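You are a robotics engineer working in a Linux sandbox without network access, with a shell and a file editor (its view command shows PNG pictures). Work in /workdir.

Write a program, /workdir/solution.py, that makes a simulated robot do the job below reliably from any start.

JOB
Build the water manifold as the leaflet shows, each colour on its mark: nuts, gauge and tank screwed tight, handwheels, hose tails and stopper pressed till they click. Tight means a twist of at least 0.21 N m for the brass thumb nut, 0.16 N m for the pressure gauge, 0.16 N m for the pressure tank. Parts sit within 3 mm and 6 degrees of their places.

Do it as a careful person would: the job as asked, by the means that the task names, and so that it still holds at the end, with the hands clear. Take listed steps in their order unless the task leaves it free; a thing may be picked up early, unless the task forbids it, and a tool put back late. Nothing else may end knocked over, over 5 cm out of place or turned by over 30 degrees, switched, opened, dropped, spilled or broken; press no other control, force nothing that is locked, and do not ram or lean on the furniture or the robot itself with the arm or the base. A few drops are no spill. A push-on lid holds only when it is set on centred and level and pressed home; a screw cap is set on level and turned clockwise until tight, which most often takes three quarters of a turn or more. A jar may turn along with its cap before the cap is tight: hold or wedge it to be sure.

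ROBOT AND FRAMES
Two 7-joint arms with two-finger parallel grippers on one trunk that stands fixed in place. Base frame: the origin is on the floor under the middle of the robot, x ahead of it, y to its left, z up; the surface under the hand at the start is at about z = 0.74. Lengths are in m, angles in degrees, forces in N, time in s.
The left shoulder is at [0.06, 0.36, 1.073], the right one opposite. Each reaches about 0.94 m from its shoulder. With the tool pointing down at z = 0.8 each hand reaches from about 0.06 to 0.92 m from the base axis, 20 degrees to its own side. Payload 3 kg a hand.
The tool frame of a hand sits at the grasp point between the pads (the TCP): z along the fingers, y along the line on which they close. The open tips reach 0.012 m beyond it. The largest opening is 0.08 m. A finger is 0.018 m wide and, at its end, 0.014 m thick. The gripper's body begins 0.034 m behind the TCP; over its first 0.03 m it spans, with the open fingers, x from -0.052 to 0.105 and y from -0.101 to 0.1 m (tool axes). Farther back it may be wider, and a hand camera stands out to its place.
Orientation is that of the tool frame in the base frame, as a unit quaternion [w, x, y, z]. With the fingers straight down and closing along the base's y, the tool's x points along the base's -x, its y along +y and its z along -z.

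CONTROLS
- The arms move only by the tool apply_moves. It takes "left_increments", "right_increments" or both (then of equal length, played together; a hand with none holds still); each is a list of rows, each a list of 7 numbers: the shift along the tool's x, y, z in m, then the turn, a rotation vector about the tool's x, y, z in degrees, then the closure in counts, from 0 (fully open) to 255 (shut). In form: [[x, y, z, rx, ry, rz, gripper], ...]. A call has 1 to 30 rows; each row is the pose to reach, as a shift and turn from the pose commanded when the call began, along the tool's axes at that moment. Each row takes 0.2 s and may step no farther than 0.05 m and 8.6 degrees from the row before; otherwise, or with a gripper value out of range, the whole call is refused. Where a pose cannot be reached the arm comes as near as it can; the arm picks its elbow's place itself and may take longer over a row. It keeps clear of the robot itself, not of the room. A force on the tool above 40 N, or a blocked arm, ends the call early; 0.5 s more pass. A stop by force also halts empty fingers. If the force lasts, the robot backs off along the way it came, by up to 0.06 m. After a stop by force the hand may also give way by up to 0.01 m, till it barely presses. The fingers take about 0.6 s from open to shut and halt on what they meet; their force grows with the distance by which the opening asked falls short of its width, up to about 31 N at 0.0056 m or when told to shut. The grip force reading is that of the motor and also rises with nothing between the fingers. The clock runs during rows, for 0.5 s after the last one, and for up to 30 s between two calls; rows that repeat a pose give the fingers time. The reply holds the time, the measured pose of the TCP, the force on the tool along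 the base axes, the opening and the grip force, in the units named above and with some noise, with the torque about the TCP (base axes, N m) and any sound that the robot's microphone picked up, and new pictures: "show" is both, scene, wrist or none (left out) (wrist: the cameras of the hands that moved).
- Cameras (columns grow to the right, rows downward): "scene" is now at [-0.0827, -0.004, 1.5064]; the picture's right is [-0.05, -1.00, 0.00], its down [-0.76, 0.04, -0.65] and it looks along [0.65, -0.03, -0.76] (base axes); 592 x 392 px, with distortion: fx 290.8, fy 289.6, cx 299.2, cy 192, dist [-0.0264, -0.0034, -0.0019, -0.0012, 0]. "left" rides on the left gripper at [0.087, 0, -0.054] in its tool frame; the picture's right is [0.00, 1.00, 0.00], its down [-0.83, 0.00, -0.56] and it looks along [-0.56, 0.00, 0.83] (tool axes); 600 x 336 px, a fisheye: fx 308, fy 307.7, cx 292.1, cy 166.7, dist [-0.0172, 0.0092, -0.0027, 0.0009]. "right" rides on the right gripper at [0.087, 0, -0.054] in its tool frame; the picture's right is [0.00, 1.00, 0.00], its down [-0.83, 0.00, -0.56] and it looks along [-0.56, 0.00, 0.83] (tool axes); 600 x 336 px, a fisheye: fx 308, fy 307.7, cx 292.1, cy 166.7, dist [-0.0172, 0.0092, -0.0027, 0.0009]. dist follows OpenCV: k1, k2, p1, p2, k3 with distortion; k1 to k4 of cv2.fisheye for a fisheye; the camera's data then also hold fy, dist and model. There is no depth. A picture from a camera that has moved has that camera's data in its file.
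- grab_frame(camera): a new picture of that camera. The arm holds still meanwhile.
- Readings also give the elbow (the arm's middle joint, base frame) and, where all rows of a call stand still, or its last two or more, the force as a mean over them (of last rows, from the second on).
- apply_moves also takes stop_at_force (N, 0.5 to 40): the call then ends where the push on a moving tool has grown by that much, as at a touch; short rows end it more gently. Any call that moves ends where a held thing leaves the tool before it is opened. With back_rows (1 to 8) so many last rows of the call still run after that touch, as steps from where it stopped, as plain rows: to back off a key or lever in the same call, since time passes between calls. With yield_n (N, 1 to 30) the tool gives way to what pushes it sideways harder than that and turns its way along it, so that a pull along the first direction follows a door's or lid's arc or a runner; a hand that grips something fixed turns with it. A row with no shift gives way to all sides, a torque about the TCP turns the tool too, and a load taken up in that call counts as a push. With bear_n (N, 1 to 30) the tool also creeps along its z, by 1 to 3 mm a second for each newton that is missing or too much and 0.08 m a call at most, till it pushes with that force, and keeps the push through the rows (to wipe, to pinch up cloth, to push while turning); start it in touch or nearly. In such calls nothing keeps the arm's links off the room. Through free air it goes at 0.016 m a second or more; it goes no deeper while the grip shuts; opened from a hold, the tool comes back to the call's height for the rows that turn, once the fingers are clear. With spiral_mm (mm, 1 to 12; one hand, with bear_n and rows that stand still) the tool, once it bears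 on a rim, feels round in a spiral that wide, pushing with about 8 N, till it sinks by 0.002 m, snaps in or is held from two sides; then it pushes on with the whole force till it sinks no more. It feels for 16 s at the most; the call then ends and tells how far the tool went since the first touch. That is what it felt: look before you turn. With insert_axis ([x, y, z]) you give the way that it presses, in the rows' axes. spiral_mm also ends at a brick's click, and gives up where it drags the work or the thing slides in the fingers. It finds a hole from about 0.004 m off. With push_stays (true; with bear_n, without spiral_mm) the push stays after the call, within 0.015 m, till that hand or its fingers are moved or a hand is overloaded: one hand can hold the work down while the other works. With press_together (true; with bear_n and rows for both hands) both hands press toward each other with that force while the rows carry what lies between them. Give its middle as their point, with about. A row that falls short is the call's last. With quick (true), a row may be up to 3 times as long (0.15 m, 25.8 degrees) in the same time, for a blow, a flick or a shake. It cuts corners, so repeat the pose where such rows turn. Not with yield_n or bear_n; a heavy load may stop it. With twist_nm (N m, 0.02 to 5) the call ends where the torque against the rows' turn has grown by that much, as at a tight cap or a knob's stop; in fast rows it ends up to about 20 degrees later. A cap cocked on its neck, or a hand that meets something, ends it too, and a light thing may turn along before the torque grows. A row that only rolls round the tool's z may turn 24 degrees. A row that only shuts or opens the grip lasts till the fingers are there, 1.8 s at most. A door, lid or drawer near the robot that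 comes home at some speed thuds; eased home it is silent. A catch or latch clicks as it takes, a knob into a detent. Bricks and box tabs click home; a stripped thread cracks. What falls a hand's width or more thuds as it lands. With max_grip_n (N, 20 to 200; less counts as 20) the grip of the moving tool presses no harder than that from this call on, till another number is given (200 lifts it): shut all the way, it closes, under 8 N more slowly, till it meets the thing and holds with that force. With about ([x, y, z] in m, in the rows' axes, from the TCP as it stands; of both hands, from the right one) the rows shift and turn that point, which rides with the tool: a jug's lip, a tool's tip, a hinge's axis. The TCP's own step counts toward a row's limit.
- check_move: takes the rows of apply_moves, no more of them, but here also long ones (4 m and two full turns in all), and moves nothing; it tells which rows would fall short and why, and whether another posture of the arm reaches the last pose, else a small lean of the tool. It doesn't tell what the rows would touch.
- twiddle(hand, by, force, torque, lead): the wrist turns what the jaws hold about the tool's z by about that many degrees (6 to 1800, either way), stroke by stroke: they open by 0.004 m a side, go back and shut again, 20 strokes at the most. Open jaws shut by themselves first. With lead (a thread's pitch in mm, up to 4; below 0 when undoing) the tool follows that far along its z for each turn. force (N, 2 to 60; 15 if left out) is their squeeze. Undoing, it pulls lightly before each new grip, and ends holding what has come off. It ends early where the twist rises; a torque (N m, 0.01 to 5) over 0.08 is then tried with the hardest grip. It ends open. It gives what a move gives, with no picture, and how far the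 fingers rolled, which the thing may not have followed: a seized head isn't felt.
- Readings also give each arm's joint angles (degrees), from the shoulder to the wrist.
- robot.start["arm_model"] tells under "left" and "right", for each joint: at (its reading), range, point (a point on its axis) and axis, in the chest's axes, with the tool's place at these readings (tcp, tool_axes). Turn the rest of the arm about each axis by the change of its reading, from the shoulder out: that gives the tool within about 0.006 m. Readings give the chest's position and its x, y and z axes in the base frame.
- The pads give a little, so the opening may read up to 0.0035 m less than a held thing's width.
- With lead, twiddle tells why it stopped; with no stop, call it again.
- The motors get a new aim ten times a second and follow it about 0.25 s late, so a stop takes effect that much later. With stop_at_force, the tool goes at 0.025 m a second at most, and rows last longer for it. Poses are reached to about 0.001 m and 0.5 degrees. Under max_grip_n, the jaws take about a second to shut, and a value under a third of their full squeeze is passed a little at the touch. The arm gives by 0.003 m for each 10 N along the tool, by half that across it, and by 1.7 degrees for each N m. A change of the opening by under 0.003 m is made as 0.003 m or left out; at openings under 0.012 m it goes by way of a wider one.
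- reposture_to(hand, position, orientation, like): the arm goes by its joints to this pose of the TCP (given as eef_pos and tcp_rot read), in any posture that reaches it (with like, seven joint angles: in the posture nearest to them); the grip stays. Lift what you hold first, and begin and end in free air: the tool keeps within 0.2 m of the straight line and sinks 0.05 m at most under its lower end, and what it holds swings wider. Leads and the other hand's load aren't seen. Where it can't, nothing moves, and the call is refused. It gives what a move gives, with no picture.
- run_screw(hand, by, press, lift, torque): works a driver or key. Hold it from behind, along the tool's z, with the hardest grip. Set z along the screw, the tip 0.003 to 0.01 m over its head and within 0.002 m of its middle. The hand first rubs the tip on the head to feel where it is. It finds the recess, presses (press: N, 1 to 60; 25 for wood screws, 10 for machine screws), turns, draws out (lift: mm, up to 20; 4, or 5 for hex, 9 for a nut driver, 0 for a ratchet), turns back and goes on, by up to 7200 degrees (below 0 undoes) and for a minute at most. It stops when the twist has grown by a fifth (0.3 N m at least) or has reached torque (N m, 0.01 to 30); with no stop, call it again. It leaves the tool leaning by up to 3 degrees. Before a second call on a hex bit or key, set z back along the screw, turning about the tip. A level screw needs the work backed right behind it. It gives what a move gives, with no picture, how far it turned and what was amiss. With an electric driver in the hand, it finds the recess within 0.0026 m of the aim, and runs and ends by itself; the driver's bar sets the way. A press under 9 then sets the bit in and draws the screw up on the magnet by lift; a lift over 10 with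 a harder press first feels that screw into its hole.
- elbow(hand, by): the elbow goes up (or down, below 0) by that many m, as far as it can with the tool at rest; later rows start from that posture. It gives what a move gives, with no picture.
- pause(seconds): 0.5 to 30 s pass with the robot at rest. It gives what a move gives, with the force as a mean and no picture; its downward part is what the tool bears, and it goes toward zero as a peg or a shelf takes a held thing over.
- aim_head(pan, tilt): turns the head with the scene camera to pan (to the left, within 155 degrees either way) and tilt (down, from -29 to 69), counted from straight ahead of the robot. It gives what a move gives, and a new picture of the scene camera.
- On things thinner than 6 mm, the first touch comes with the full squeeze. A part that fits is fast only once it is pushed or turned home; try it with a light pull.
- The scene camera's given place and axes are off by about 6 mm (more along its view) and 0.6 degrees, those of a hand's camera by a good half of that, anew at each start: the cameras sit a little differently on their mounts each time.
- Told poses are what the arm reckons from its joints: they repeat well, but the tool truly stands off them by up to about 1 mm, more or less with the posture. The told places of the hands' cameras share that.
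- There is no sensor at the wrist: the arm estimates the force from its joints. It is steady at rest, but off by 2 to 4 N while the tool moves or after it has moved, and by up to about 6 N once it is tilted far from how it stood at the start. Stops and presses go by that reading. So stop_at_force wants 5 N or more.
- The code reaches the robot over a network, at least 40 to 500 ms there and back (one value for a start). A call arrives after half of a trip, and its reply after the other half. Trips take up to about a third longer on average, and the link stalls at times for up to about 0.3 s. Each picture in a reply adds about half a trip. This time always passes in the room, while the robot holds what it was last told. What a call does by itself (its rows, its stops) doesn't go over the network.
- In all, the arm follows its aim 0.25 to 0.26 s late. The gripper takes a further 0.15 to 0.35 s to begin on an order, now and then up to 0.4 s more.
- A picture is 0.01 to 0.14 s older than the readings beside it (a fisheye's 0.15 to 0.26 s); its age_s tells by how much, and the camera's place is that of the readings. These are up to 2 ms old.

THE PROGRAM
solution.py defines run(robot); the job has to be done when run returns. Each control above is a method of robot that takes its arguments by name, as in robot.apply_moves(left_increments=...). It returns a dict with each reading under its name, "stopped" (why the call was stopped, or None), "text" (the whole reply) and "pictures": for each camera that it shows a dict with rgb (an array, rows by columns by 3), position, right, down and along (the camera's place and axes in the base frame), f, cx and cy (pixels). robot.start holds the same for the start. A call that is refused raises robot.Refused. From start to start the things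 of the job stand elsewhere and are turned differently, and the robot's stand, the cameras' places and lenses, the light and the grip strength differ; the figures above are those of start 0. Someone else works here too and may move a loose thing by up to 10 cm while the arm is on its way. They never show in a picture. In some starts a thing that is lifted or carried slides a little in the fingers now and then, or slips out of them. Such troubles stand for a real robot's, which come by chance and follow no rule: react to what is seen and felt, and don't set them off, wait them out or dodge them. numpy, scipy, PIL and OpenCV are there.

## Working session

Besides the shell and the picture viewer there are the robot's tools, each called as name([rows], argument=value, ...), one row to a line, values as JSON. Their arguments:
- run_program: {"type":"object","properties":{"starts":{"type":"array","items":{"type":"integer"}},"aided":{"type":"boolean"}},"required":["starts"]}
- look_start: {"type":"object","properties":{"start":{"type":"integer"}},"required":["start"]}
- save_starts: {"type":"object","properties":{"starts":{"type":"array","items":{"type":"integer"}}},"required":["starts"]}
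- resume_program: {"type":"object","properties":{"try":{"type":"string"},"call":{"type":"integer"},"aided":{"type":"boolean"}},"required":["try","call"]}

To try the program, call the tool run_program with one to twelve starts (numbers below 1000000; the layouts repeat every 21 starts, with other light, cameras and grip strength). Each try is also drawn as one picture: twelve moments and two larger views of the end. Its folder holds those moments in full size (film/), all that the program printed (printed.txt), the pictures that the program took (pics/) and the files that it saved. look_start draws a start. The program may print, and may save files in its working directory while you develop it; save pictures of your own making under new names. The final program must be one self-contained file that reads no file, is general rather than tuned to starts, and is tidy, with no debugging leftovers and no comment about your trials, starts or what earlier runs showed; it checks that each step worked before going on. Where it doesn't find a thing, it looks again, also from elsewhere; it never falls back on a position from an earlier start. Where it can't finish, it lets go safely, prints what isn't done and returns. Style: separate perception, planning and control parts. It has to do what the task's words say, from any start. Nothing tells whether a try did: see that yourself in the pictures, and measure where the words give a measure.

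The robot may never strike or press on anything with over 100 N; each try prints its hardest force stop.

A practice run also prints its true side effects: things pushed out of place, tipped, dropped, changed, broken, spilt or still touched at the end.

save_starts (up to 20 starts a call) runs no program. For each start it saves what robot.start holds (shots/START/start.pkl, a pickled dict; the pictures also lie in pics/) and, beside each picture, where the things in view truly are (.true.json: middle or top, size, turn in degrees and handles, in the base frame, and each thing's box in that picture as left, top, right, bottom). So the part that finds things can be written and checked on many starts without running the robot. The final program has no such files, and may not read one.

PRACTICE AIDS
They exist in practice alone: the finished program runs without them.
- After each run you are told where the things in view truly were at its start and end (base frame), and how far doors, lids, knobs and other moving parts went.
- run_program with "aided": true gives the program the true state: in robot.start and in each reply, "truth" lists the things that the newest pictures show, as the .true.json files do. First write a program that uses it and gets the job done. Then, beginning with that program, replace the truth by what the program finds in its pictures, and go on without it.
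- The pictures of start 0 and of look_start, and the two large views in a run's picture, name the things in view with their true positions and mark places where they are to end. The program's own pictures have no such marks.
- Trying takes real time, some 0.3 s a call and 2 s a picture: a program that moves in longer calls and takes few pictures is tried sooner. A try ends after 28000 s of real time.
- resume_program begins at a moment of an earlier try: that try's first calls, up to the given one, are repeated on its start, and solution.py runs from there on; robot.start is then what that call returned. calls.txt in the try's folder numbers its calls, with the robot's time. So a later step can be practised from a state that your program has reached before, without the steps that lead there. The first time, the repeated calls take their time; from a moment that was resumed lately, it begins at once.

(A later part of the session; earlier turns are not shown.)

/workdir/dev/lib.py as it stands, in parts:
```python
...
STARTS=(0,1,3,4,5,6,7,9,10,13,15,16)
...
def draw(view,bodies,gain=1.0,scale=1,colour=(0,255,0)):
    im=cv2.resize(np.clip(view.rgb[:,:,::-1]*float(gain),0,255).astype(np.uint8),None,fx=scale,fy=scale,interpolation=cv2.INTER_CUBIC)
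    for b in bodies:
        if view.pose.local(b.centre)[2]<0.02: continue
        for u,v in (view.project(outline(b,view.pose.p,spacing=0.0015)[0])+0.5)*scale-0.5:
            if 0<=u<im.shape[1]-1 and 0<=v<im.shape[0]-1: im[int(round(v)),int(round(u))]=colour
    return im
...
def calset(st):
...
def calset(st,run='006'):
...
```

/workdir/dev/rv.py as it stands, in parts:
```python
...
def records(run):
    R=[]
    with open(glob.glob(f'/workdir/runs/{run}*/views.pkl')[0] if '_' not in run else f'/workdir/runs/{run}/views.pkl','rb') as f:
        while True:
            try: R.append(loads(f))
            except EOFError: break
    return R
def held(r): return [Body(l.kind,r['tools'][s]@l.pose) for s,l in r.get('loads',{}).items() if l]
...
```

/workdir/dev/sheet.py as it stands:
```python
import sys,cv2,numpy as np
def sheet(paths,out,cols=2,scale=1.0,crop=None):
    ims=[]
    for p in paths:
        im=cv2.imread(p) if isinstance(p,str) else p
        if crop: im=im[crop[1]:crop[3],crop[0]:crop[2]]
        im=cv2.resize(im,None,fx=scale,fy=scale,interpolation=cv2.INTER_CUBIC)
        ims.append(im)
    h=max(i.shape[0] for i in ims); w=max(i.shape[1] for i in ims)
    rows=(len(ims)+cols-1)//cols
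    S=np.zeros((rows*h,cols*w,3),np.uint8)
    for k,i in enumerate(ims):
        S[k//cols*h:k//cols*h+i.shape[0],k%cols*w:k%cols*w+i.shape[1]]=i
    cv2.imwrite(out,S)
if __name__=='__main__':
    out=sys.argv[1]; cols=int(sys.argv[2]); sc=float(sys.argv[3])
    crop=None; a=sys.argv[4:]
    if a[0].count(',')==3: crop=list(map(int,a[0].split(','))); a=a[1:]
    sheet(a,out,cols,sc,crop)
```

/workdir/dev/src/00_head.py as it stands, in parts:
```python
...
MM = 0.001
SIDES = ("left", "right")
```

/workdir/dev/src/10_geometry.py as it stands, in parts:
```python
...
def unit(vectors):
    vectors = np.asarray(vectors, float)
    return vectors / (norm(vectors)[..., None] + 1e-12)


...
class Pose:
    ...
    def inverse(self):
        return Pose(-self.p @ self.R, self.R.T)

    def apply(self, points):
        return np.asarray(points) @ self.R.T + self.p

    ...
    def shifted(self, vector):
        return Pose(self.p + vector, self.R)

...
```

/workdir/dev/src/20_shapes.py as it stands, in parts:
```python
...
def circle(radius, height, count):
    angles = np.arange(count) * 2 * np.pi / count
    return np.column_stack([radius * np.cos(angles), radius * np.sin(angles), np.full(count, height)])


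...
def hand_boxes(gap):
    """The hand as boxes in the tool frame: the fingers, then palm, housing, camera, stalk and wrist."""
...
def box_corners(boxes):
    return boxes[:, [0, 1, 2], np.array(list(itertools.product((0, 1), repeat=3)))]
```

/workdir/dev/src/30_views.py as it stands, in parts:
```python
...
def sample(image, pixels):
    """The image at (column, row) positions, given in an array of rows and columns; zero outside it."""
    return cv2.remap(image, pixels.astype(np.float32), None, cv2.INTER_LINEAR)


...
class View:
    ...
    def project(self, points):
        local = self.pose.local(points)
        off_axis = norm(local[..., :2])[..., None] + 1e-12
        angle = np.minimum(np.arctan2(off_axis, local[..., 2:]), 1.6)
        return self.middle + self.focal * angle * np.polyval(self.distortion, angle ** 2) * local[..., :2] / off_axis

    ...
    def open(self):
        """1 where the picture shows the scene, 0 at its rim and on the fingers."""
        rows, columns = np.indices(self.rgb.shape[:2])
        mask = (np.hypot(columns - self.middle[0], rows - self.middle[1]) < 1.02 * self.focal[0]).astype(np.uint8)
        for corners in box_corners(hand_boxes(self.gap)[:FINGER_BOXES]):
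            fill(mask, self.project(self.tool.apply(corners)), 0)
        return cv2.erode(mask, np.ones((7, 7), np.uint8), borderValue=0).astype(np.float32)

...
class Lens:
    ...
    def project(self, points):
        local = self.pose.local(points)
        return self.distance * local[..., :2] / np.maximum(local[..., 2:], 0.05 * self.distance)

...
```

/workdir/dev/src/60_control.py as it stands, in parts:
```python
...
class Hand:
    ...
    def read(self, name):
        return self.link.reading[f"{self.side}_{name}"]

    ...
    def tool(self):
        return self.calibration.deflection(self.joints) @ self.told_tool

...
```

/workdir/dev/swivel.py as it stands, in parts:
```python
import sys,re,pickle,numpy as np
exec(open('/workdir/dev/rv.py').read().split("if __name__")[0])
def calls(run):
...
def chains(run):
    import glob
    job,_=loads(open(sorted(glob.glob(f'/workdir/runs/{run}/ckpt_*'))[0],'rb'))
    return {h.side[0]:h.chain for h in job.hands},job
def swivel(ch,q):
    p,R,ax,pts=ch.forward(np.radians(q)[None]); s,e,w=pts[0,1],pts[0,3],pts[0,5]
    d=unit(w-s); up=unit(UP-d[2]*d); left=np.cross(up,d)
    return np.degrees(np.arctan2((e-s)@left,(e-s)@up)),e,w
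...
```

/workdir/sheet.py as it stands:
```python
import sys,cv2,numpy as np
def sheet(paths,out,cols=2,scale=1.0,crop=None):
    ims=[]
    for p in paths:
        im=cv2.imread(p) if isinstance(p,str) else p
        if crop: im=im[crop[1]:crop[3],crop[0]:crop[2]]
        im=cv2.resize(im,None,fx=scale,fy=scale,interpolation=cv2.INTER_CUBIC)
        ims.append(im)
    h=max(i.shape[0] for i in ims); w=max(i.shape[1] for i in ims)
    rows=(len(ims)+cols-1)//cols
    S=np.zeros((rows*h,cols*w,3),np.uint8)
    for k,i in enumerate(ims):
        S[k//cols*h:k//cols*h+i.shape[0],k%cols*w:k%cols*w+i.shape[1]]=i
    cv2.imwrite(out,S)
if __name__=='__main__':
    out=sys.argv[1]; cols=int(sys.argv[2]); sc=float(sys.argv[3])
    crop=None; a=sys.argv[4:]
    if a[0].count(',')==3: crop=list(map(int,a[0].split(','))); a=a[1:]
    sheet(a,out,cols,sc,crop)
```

```bash
cd /workdir; cat dev/rv.py; grep -v "block ag\|hardest press\|confirm\| aim " runs/014_start1/log.txt | uniq | cut -c1-170 | sed -n 14,75p
```

```text
exec(open('/workdir/dev/lib.py').read())
exec(open('/workdir/dev/debug.py').read().replace("def say(*a):","def _say(*a):").replace("def keep(","def _keep("))
def records(run):
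    R=[]
    with open(glob.glob(f'/workdir/runs/{run}*/views.pkl')[0] if '_' not in run else f'/workdir/runs/{run}/views.pkl','rb') as f:
        while True:
            try: R.append(loads(f))
            except EOFError: break
    return R
def held(r): return [Body(l.kind,r['tools'][s]@l.pose) for s,l in r.get('loads',{}).items() if l]
def full(r,view=None,scale=1,extra=()):
    v=view or r['view']; S=r['scene']
    im=draw(v,[Body(MARKS,S.block)]+[S.installed(s) for s in S.filled]+S.loose+held(r)+list(extra),215/v.white.mean(),scale)
    cv2.putText(im,'%d %s'%(r['call'],r['where']),(5,15),0,0.5,(255,255,255),1); return im
if __name__=='__main__':
    R=records(sys.argv[1]); want=[int(a) for a in sys.argv[2:]]
    if not want: print([(r['call'],r['where']) for r in R])
    else: sheet([full(r,v) for r in R if r['call'] in want for v in r.get('views',[r.get('view')])],'/workdir/v/a.png',2 if len(want)<5 else 3)
  71   129 load blue cartridge ag 0.63 n 38 was [-0.1   0.   44.96] [-0.  0. -1.] is [-0.01  0.53 44.55] [-0.01  0.   -1.  ]
  73   131 height 4.1 entered -24.0 off [-0.79  0.49]
  74   135 height -23.7 entered -24.0 off [1.01 0.66]
  77   138 ===== red cartridge at +26 mm along the block real 193
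  81   146 pick L red cartridge t0 y170 (0.577 0.417 0.794) spin -15 tilt 0 open 27 cost 4
  89   158 load red cartridge ag 0.27 n 17 was [-0.57 -0.   45.05] [-0. -0. -1.] is [ 0.06  0.46 45.45] [-0.02 -0.   -1.  ]
  90   159 height 3.8 entered -24.0 off [0.3  0.24]
  91   161 height -0.7 entered -24.0 off [ 0.38 -0.16]
  92   163 height -0.9 entered -24.0 off [ 0.87 -0.27]
  94   181    > apply_moves {'bear_n': 12, 'spiral_mm': 4}  ['the left tool went since the first touch: [-0.004, -0.0002, 0.0002]']
  95   182 height -0.5 entered -24.0 off [-4.66  0.77]
  96   183 load red cartridge ag 0.34 n 21 was [-0.57 -0.   45.05] [-0. -0. -1.] is [-1.8   0.88 45.92] [ 0.04 -0.01 -1.  ]
  97   184 load red cartridge ag 0.49 n 33 was [-1.8   0.88 45.92] [ 0.04 -0.01 -1.  ] is [ 4.25  2.04 45.19] [-0.09 -0.01 -1.  ]
  98   186 load red cartridge ag 0.66 n 46 was [ 4.25  2.04 45.19] [-0.09 -0.01 -1.  ] is [ 5.21  2.67 44.52] [-0.1  -0.   -0.99]
  99   187 height 4.1 entered -24.0 off [-0.28  0.16]
 100   191 height -24.6 entered -24.0 off [ 0.95 -0.45]
 103   195 ===== red cartridge at +78 mm along the block real 328
 105   198 pick L red cartridge t0 y148 (0.502 0.426 0.794) spin -15 tilt 0 open 27 cost 5
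 112   210 load red cartridge ag 0.20 n 12 was [-0.51  0.   44.8 ] [ 0. -0. -1.] is [ 0.07  0.59 45.64] [ 0. -0. -1.]
 113   211 height 3.8 entered -24.0 off [0.33 0.46]
 114   213 height -0.4 entered -24.0 off [0.52 0.56]
 115   214 height -0.6 entered -24.0 off [ 0.97 -0.11]
 117   233    > apply_moves {'bear_n': 12, 'spiral_mm': 4}  ['the left tool went since the first touch: [-0.0006, 0.0013, 0.0001]']
 118   234 height -0.4 entered -24.0 off [0.66 2.02]
 119   235 load red cartridge ag 0.24 n 15 was [-0.51  0.   44.8 ] [ 0. -0. -1.] is [-1.25  0.72 46.56] [ 0.03 -0.   -1.  ]
 120   236 load red cartridge ag 0.31 n 19 was [-0.51  0.   44.8 ] [ 0. -0. -1.] is [-1.37  0.83 45.99] [ 0.03 -0.   -1.  ]
 122   238 height 3.1 entered -24.0 off [-0.14  0.16]
 123   240 height -2.2 entered -24.0 off [ 0.35 -0.74]
 124   242 height -2.3 entered -24.0 off [ 0.9  -0.37]
 126   255    > apply_moves {'bear_n': 12, 'spiral_mm': 4} stopped in row 2 (left hand): it sank and bears again, or is held from two sides; the commanded pose is now the
 127   256 height -19.6 entered -24.0 off [ 1.9  -5.97]
 128   257 load red cartridge ag 0.57 n 34 was [-1.37  0.83 45.99] [ 0.03 -0.   -1.  ] is [-2.07  1.56 46.06] [ 0.05 -0.01 -1.  ]
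 129   258 load red cartridge ag 0.68 n 46 was [-2.07  1.56 46.06] [ 0.05 -0.01 -1.  ] is [ 3.54  2.09 45.13] [-0.07  0.   -1.  ]
 130   260 load red cartridge ag 0.68 n 47 was [ 3.54  2.09 45.13] [-0.07  0.   -1.  ] is [ 4.16  2.42 44.69] [-0.08  0.   -1.  ]
 131   261 height 4.1 entered -24.0 off [-0.21  0.14]
 132   265 height -24.1 entered -24.0 off [ 0.62 -0.29]
 135   269 ===== keeper plate at +0 mm along the block real 556
 137   272 pick L keeper plate t0 y-83 (0.446 0.077 0.768) spin -90 tilt 7 open 48 cost 11
 145   284 load keeper plate ag 0.11 n 8 was [-52.11  -0.73   9.73] [-0.    0.12 -0.99] is [-52.17  -0.84  10.56] [-0.01  0.12 -0.99]
 147   286 height 40.4 entered 8.0 off [-0.26 -0.56]
 148   288 height 29.0 entered 8.0 off [ 0.17 -0.35]
 149   290 height 24.2 entered 8.0 off [-0.76 -0.21]
 151   296    > apply_moves {'bear_n': 12, 'spiral_mm': 4} stopped in row 2 (left hand): it sank and bears again, or is held from two sides; the commanded pose is now the
 152   298 height 12.0 entered 8.0 off [-2.62 -0.21]
 153   299 load keeper plate ag 0.11 n 8 was [-52.11  -0.73   9.73] [-0.    0.12 -0.99] is [-51.06  -0.5   12.24] [-0.06  0.12 -0.99]
 154   300 load keeper plate ag 0.12 n 8 was [-52.11  -0.73   9.73] [-0.    0.12 -0.99] is [-49.52  -0.7   10.08] [-0.04  0.12 -0.99]
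 155   302 load keeper plate ag 0.15 n 10 was [-52.11  -0.73   9.73] [-0.    0.12 -0.99] is [-49.66  -0.82   9.66] [-0.02  0.12 -0.99]
 156   303 height 40.8 entered 8.0 off [-0.47 -0.41]
 157   306 height 23.2 entered 8.0 off [-0.16 -0.46]
 158   307 height 23.1 entered 8.0 off [-0.98 -0.24]
 160   312    > apply_moves {'bear_n': 12, 'spiral_mm': 4} stopped in row 2 (left hand): it sank and bears again, or is held from two sides; the commanded pose is now the
 161   313 height 12.1 entered 8.0 off [-1.24 -0.22]
 162   314 load keeper plate ag 0.11 n 8 was [-52.11  -0.73   9.73] [-0.    0.12 -0.99] is [-52.35  -0.56  11.76] [-0.04  0.12 -0.99]
 163   315 load keeper plate ag 0.08 n 6 was [-52.11  -0.73   9.73] [-0.    0.12 -0.99] is [-51.65  -0.9   10.49] [-0.02  0.12 -0.99]
 164   316 height 40.5 entered 8.0 off [-0.15 -0.43]
 165   319 height 23.7 entered 8.0 off [-0.62 -0.41]
 166   321 height 23.4 entered 8.0 off [-0.79 -0.51]
 168   325    > apply_moves {'bear_n': 12, 'spiral_mm': 4} stopped in row 2 (left hand): it sank and bears again, or is held from two sides; the commanded pose is now the
 169   326 height 9.5 entered 8.0 off [-1.52  0.22]
 172   329 ===== thumb nut at -134 mm along the block real 696
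 174   334 pick L thumb nut t0 y-34 (0.430 0.417 0.768) spin -30 tilt 0 open 45 cost 5
 181   345 load thumb nut ag 0.29 n 13 was [ 0.24  0.   19.26] [ 0. -0. -1.] is [ 0.3   0.37 19.29] [ 0.01  0.   -1.  ]
```

```bash
cd /workdir; cat dev/lib.py | head -60; cat > dev/show_load.py <<'E'
exec(open('/workdir/dev/rv.py').read().split("if __name__")[0])
def pane(r,size=(110,110),scale=3):
    v=r['view']; b=held(r)[0]; c=v.project(b.centre).astype(int)
    x0=int(np.clip(c[0]-size[0]//2,0,600-size[0])); y0=int(np.clip(c[1]-size[1]//2,0,336-size[1]))
    raw=np.clip(v.rgb*(215/v.white.mean()),0,255).astype(np.uint8)
    a=cv2.resize(raw[y0:y0+size[1],x0:x0+size[0]],None,fx=scale,fy=scale,interpolation=cv2.INTER_CUBIC)
    o=draw(v,[b],215/v.white.mean(),scale)[y0*scale:(y0+size[1])*scale,x0*scale:(x0+size[0])*scale]
    cv2.putText(a,'%d'%r['call'],(5,15),0,0.5,(255,255,255),1)
    return np.hstack([a,o])
if __name__=='__main__':
    ims=[]
    for arg in sys.argv[1:]:
        run,cs=arg.split(':'); R=records(run)
        ims+=[pane(r) for r in R if r['call'] in map(int,cs.split(',')) and 'view' in r and held(r)]
    sheet(ims,'/workdir/v/a.png',2)
E
python3 dev/show_load.py 014_start1:89,98,112,181 014_start10:432,452,312 014_start4:419
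```

```text
import glob,pickle,time,sys,os
VERBOSE=[False]
def say(*a):
    if VERBOSE[0]: print(*a)
def keep(*a,**k): pass
for f in sorted(glob.glob('/workdir/dev/src/*.py')): exec(compile(open(f).read(),f,'exec'))
sys.path.insert(0,'/workdir')
from sheet import sheet
STARTS=(0,1,3,4,5,6,7,9,10,13,15,16)
def told(r,s): return Pose(r[s+'_eef_pos'],Rotation.from_quat(r[s+'_tcp_rot'],scalar_first=True).as_matrix())
def mkview(r,s): return View(r['pictures'][s],s,np.radians(r[s+'_joint angles']),told(r,s),r[s+'_finger_gap'])
def dataset(st,run='006'):
    L=pickle.load(open(f'/workdir/runs/{run}_start{st}/log.pkl','rb'))
    return L,[mkview(r,s) for r in L[1:] for s in r.get('pictures',{})]
def draw(view,bodies,gain=1.0,scale=1,colour=(0,255,0)):
    im=cv2.resize(np.clip(view.rgb[:,:,::-1]*float(gain),0,255).astype(np.uint8),None,fx=scale,fy=scale,interpolation=cv2.INTER_CUBIC)
    for b in bodies:
        if view.pose.local(b.centre)[2]<0.02: continue
        for u,v in (view.project(outline(b,view.pose.p,spacing=0.0015)[0])+0.5)*scale-0.5:
            if 0<=u<im.shape[1]-1 and 0<=v<im.shape[0]-1: im[int(round(v)),int(round(u))]=colour
    return im
COL=np.array([[0,0,255],[255,0,0],[0,255,255],[0,0,0],[255,255,255],[0,0,0],[80,130,190],[40,110,60],[0,0,0]],float)
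def classes(odds):
    p=(odds+1)/2; p[...,GREY]=0; p[...,HOLE]=0; p[...,WOOD]*=1-p[...,BLACK]; p[...,BENCH]*=1-p[...,BLACK]
    return np.clip(p@COL*(np.abs(odds).sum(-1,keepdims=True)>0)+128*(np.abs(odds).sum(-1,keepdims=True)==0),0,255).astype(np.uint8)
def calset(st):
    L,V=dataset(st); P,x=pickle.load(open(f'/workdir/dev/cal{st}.pkl','rb'))
    for v,(p,R) in zip(V,P): v.tool=Pose(p,R)@v.told.inverse()@v.told_tool; v.pose=Pose(p,R)
    B=flat_pose(x[12:15],np.degrees(x[15])); pts=B.apply([[x*MM,0.003,0] for x in range(-140,141,10)])
    for side in SIDES:
        W=np.median(np.vstack([sample(v.rgb,v.project(pts[None]))[0][v.shows(pts)] for v in V if v.side==side and v.steepness(B.p)<50]),0)
        for v in V:
            if v.side==side: v.white=W
    return L,V,B
np.set_printoptions(precision=2,suppress=True,linewidth=200)
def chains(S):
    chest=Pose(S['chest position'],np.transpose(S['chest axes'])); return {k:Chain(S['arm_model'][k],chest) for k in SIDES}
def calset(st,run='006'):
    L,V=dataset(st,run); C={k:Calibration(c) for k,c in chains(L[0]).items()}
    f=f'/workdir/dev/cache_{run}_{st}.pkl'
    if not os.path.exists(f):
        pose=find_block([V[0],V[9]]); B=calibrate(C,[v for v in V if norm(v.pose.p-pose.p)<0.36],pose).body.pose
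        pickle.dump(({k:(c.errors,c.white) for k,c in C.items()},B.p,B.R),open(f,'wb'))
    d,p,R=pickle.load(open(f,'rb'))
    for k in SIDES: C[k].errors,C[k].white=d[k]
    for v in V: v.calibrate(C[v.side])
    return L,V,Pose(p,R),C
TN={'cartridge':'cartridge','tail':'tail','handwheel':'handwheel','stopper':'stopper','nut':'nut','plate':'plate'}
def versus(b,T):
    k=b.kind.name.split()[-1]; c=[t for t in T if k in t['name']]
    if not c: return 'c=%s tilt %.0f yaw %.0f'%(b.centre,b.tilt,heading(b.pose.z))
    t=min(c,key=lambda t:norm(b.centre-t['centre']))
    return 'd=%s tilt %.0f/%d yaw %.0f/%d'%(((b.centre-t['centre'])*1000).round(1),b.tilt,t['tilt'],heading(b.pose.z),t['yaw'])
def crop(view,bodies,centre,half=45,scale=4,gain=None):
    u,v=view.project(centre); g=gain or 210/view.white.mean()
    im=draw(view,bodies,g,scale); P=np.zeros((im.shape[0]+4*half*scale,im.shape[1]+4*half*scale,3),np.uint8); P[2*half*scale:-2*half*scale,2*half*scale:-2*half*scale]=im
    u,v=int((np.clip(u,0,599)+half)*scale),int((np.clip(v,0,335)+half)*scale); return P[v:v+2*half*scale,u:u+2*half*scale].copy()
def ccrop(view,centre,half=45,scale=4):
    u,v=view.project(centre); im=cv2.copyMakeBorder(classes(view.odds),2*half,2*half,2*half,2*half,0); u,v=int(np.clip(u,0,599)+half),int(np.clip(v,0,335)+half)
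    return cv2.resize(im[v:v+2*half,u:u+2*half],None,fx=scale,fy=scale,interpolation=cv2.INTER_NEAREST)
```

View /workdir/v/a.png

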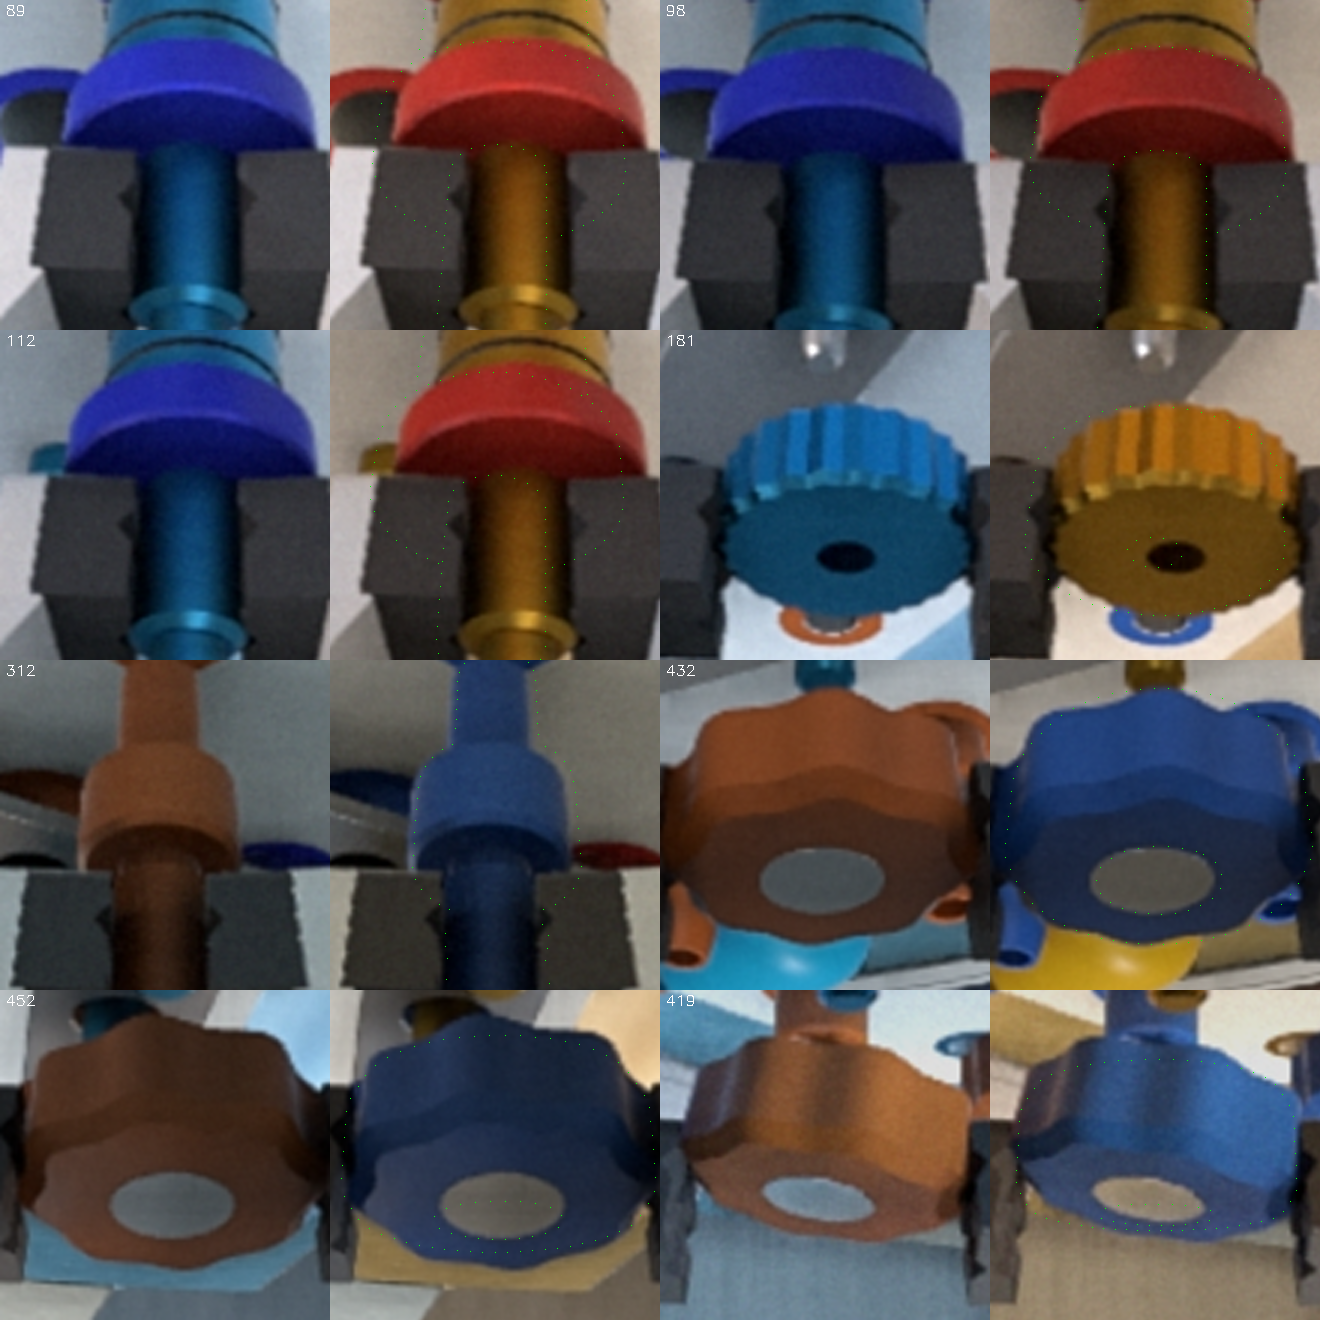

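```bash
cd /workdir; grep -E "^ +(57|71|89|96|97|98|102|112|119|134|145|181) .*block ag" runs/014_start1/log.txt; cat > dev/t1.py <<'E'
exec(open('/workdir/dev/swivel.py').read().split("if __name__=='__main__'")[0])
ims=[]
for run in ['014_start1','014_start4','014_start10']:
    ch,job=chains(run)
    for h in job.hands: print(run,h.side,'mount mm',h.calibration.errors[:3]*1000,'deg',np.degrees(h.calibration.errors[3:6]),'joints',np.degrees(h.calibration.errors[6:]))
    R=records(run)
    for side in SIDES:
        r=[r for r in R if 'view' in r and r['view'].side==side and not held(r) and r['view'].gap<0.03 and r['view'].gap>0.01][0]; v=r['view']
        im=cv2.resize(np.clip(v.rgb[:,:,::-1]*(260/v.white.mean()),0,255).astype(np.uint8),None,fx=3,fy=3,interpolation=cv2.INTER_CUBIC)
        for corners in box_corners(hand_boxes(v.gap)[[0,3]]):
            for u,w in (v.project(v.tool.apply(corners))+0.5)*3-0.5: cv2.circle(im,(int(u),int(w)),2,(0,255,0),-1)
        ims.append(im[570:1008,570:1200])
sheet(ims,'/workdir/v/a.png',2)
E
python3 dev/t1.py
```

```text
  57   106 block ag 0.93 n 167 [-0.6  -0.32 -0.  ] -0.02
  71   129 block ag 0.97 n 198 [ 0.32 -0.26  0.  ] -0.03
  89   158 block ag 0.92 n 155 [ 0.6   0.68 -0.  ] 0.07
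  96   183 block ag 0.96 n 153 [-0.01 -0.67 -0.  ] -0.0
  97   184 block ag 0.96 n 157 [ 0.09  0.31 -0.  ] -0.01
  98   186 block ag 0.94 n 151 [-0.38  0.61 -0.  ] 0.0
 112   210 block ag 0.86 n 143 [ 0.08  0.32 -0.  ] 0.03
 119   235 block ag 0.93 n 148 [-0.08 -0.43 -0.  ] 0.02
 145   284 block ag 0.95 n 73 [ 0.11 -0.21  0.  ] -0.03
 181   345 block ag 1.00 n 54 [-0.9  -0.18  0.  ] -0.01
014_start1 left mount mm [3.01 0.75 0.24] deg [-0.19 -0.04 -0.12] joints [ 0.09  0.06  0.03  0.12 -0.11 -0.01 -0.  ]
014_start1 right mount mm [ 0.1  -0.11 -1.9 ] deg [-0.15 -0.11 -0.32] joints [ 0.06  0.04 -0.   -0.02  0.06 -0.04 -0.01]
014_start4 left mount mm [-1.94  0.46 -2.57] deg [0.24 0.05 0.24] joints [-0.01  0.13 -0.   -0.02 -0.11 -0.   -0.  ]
014_start4 right mount mm [ 3.56  0.19 -5.88] deg [-0.07  0.13  0.24] joints [ 0.16  0.03 -0.02 -0.03 -0.11  0.2   0.01]
014_start10 left mount mm [ 0.98 -2.2  -1.74] deg [ 0.27 -0.18  0.05] joints [ 0.08  0.04 -0.05 -0.01  0.03 -0.04 -0.  ]
014_start10 right mount mm [-0.79  1.88  0.96] deg [ 0.21 -0.32  0.2 ] joints [ 0.13  0.16  0.01  0.   -0.03 -0.02  0.01]
```

View /workdir/v/a.png

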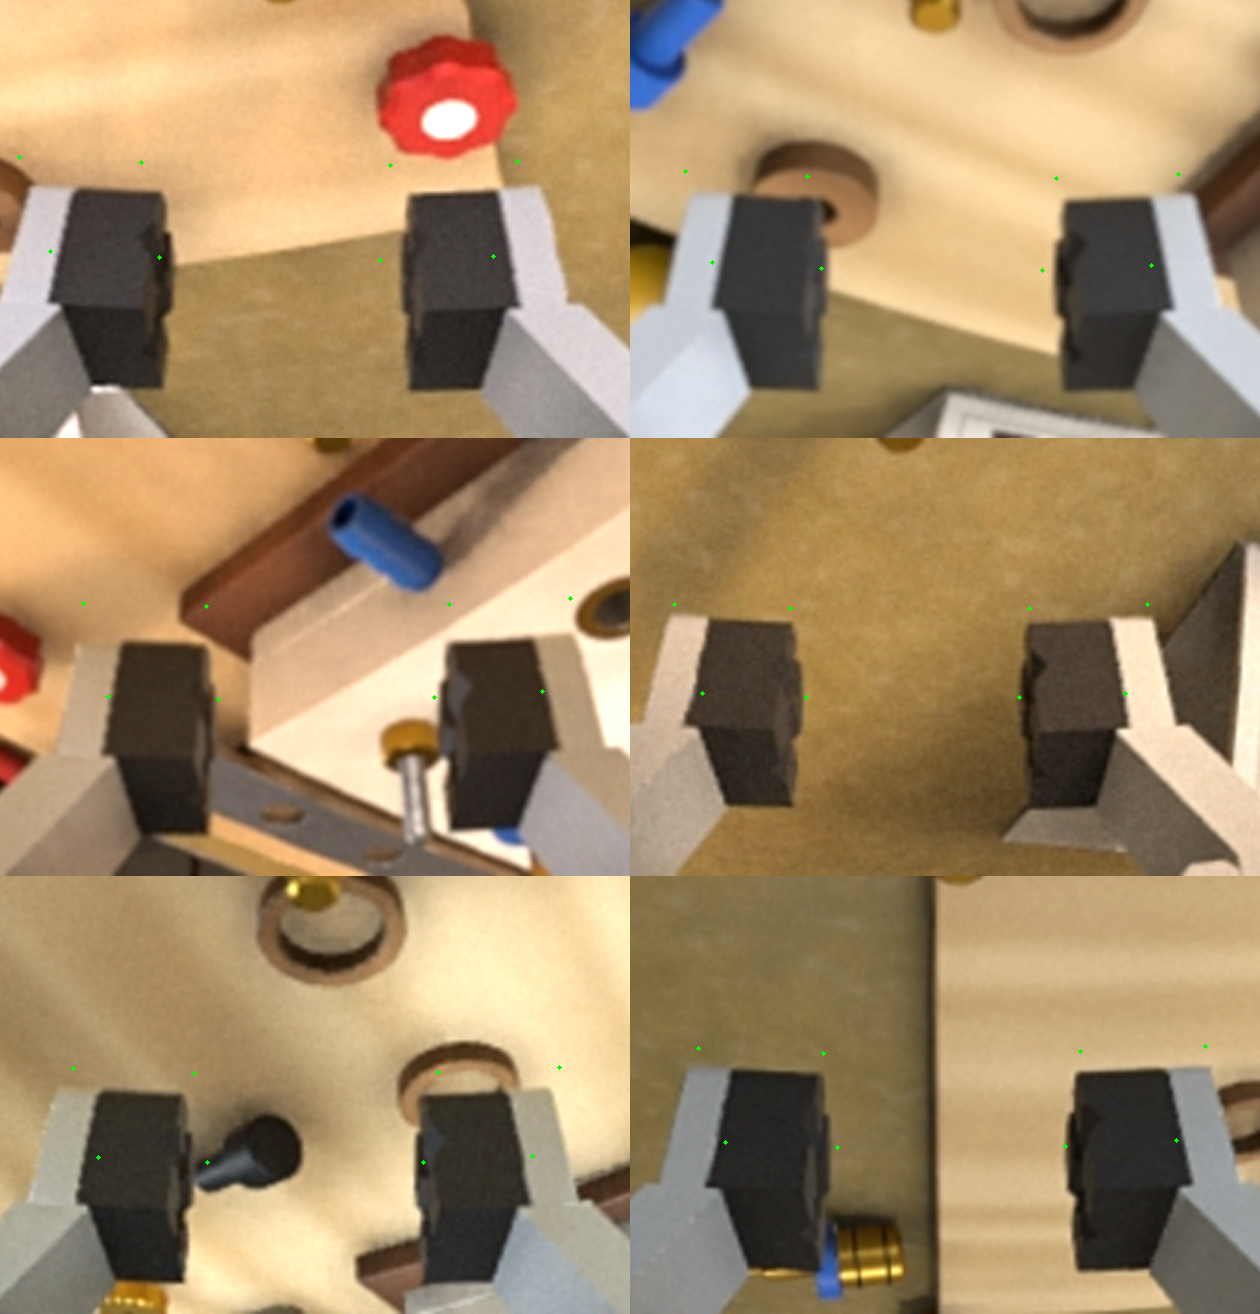

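```bash
cd /workdir; cat > dev/t2.py <<'E'
exec(open('/workdir/dev/lib.py').read())
ims=[]
for st in (1,4,9):
    L,V,B,C=calset(st)
    for side in SIDES:
        vs=[v for v in V if v.side==side]; print(st,side,len(vs),{v.gap for v in vs})
        m=np.median([v.rgb for v in vs],0); v=vs[0]
        im=cv2.resize(np.clip(m[:,:,::-1]*(300/v.white.mean()),0,255).astype(np.uint8),None,fx=4,fy=4,interpolation=cv2.INTER_CUBIC)
        for corners in box_corners(hand_boxes(v.gap)[[0,3]]):
            for u,w in (v.project(v.tool.apply(corners))+0.5)*4-0.5: cv2.circle(im,(int(u),int(w)),2,(0,255,0),-1)
        ims.append(np.hstack([im[4*236:,4*125:4*200],im[4*236:,4*390:4*465]]))
sheet(ims,'/workdir/v/a.png',2)
E
python3 dev/t2.py
```

```text
1 left 9 {0.08}
1 right 9 {0.08}
4 left 9 {0.08}
4 right 9 {0.08}
9 left 9 {0.0799}
9 right 9 {0.0799}
```

View /workdir/v/a.png

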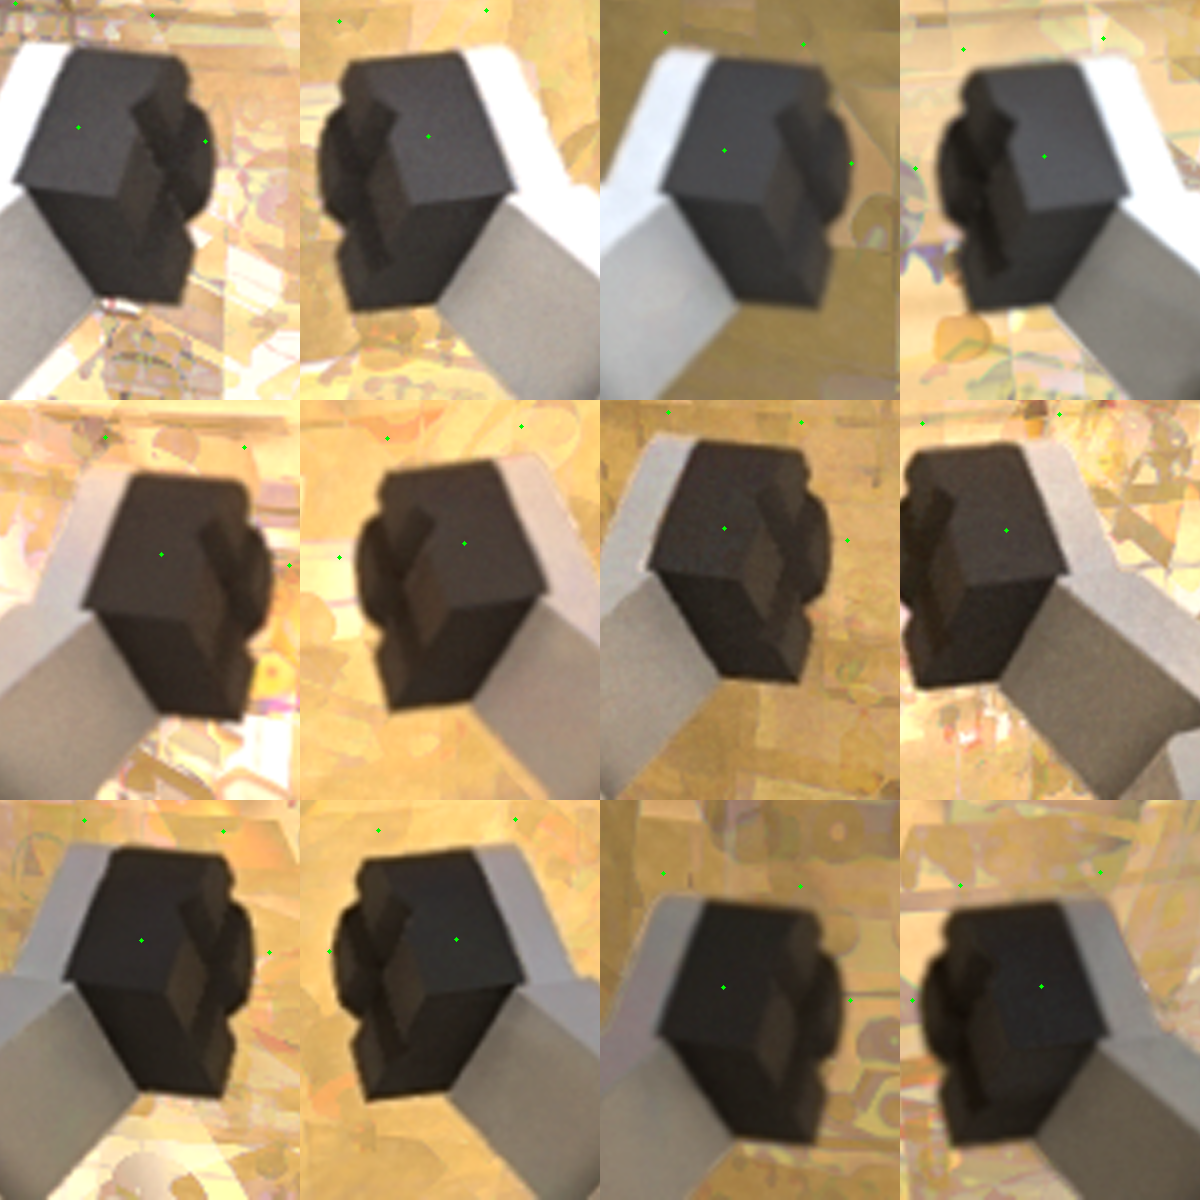

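```bash
cd /workdir; cat > dev/t3.py <<'E'
exec(open('/workdir/dev/lib.py').read())
from scipy.optimize import least_squares
def edges(g,h):
    w,z0,z1,t,t2=g; out=[]
    for s in (1,-1):
        for a,b in (((w,4,z1),(w,8.5,z1)),((w,t,z1-3),(w,t,z0+3)),((w-3,t2,z0),(3-w,t2,z0)),((-w,8.5,z0),(-w,4,z0))):
            a,b=(np.array([p[0],s*(p[1]+h),p[2]])*MM for p in (a,b))
            for u in np.linspace(0,1,6): out.append((a+(b-a)*u,unit(b-a),np.array([0,s*(h+5),0])*MM))
    return [np.array(c) for c in zip(*out)]
def find(v,grey,cam,g,reach):
    P,T,Cn=edges(g,v.gap/2/MM); v=replace_pose(v,cam)
    px=v.project(P); n=unit(v.project(P+1e-4*T)-px)[:,::-1]*[1,-1]; n*=np.sign((n*(px-v.project(Cn))).sum(1))[:,None]
    st=np.arange(-2*reach-2,2*reach+3)/2; prof=sample(grey,px[:,None]+st[:,None]*n[:,None])
    gr=(prof[:,4:]+prof[:,3:-1]-prof[:,1:-3]-prof[:,:-4]); k=np.clip(gr.argmax(1),1,gr.shape[1]-2); e=np.arange(len(P))
    b,p,a=(gr[e,k+i] for i in (-1,0,1)); off=st[2:-2][k]+0.25*np.clip((a-b)/np.maximum(2*p-a-b,1e-6),-1,1)
    return px+off[:,None]*n,n
import copy
def replace_pose(v,cam):
    v=copy.copy(v); v.pose=cam; return v
D=[]
for st in STARTS:
    L,V,B,C=calset(st)
    for side in SIDES:
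        vs=[v for v in V if v.side==side]; v=vs[0]
        grey=np.sqrt(np.median([x.rgb for x in vs],0).mean(2)).astype(np.float32)
        D.append((st,side,replace_pose(v,v.pose),grey,v.tool.inverse()@v.pose))
    del L,V
g=np.array([8.75,-8,9,10,10]); shifts=np.zeros((len(D),3))
for reach in (9,6,4,3,2):
    obs=[find(v,grey,cam.shifted(s*MM),g,reach) for (st,side,v,grey,cam),s in zip(D,shifts)]
    def res(x):
        r=[((replace_pose(v,cam.shifted(s*MM)).project(edges(x[:5],v.gap/2/MM)[0])-o)*n).sum(1) for (st,side,v,grey,cam),s,(o,n) in zip(D,x[5:].reshape(-1,3),obs)]
        return np.concatenate(r+[x[5:]*0.05,[(x[0]-8.75)*0.01]])
    f=least_squares(res,np.r_[g,shifts.ravel()],loss='soft_l1',f_scale=0.4,max_nfev=12); g,shifts=f.x[:5],f.x[5:].reshape(-1,3)
    r=f.fun[:48*len(D)].reshape(len(D),8,6); print(reach,g,np.median(np.abs(r)),r.mean((0,2)))
for d,s,rr in zip(D,shifts,r): print(d[0],d[1],s,np.median(np.abs(rr)).round(2))
print(shifts.mean(0),shifts.std(0))
E
OMP_NUM_THREADS=1 python3 dev/t3.py
```

```text
9 [ 8.17 -5.88  9.92 10.01  8.51] 0.17513533729206876 [ 0.1   0.19 -0.26  0.16  0.17  0.26 -0.02  0.13]
6 [ 8.11 -5.75 10.17 10.1   8.37] 0.12561767108333294 [-0.06  0.01 -0.01  0.07  0.05 -0.01  0.01 -0.06]
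4 [ 8.11 -5.76 10.16 10.09  8.36] 0.11921263422231622 [-0.06  0.01 -0.01  0.07  0.05 -0.01  0.01 -0.07]
3 [ 8.09 -5.77 10.17 10.1   8.35] 0.11945536522807207 [-0.06  0.01 -0.01  0.07  0.05 -0.01  0.01 -0.07]
2 [ 8.13 -5.75 10.14 10.07  8.37] 0.11982790202690678 [-0.06  0.01 -0.01  0.07  0.05 -0.01  0.01 -0.07]
0 left [-1.4   0.16  0.38] 0.08
0 right [-0.13  0.32 -0.12] 0.08
1 left [ 1.73 -1.67  0.27] 0.07
1 right [-0.03 -1.14 -0.34] 0.09
3 left [-1.77 -0.21  0.13] 0.18
3 right [-0.56  0.03 -0.87] 0.13
4 left [-0.6   0.18  1.46] 0.11
4 right [0.05 0.58 0.38] 0.08
5 left [1.8  1.6  0.61] 0.1
5 right [ 0.88 -0.17 -0.47] 0.1
6 left [-1.15  0.76  0.66] 0.09
6 right [-0.07  0.78 -0.84] 0.24
7 left [ 1.74 -0.62  0.14] 0.12
7 right [ 0.8  -1.   -0.37] 0.14
9 left [ 0.35  0.65 -0.18] 0.18
9 right [ 1.26 -0.11 -1.01] 0.15
10 left [-1.22 -0.7   1.19] 0.09
10 right [ 0.08 -0.28  0.12] 0.06
13 left [-1.32  0.29  1.67] 0.1
13 right [ 0.59 -0.17 -0.79] 0.14
15 left [-0.45  1.43 -0.84] 0.17
15 right [ 0.12  0.24 -1.09] 0.14
16 left [1.19 1.51 0.23] 0.24
16 right [ 0.79 -0.07 -0.27] 0.24
[0.11 0.1  0.  ] [1.02 0.79 0.74]
```

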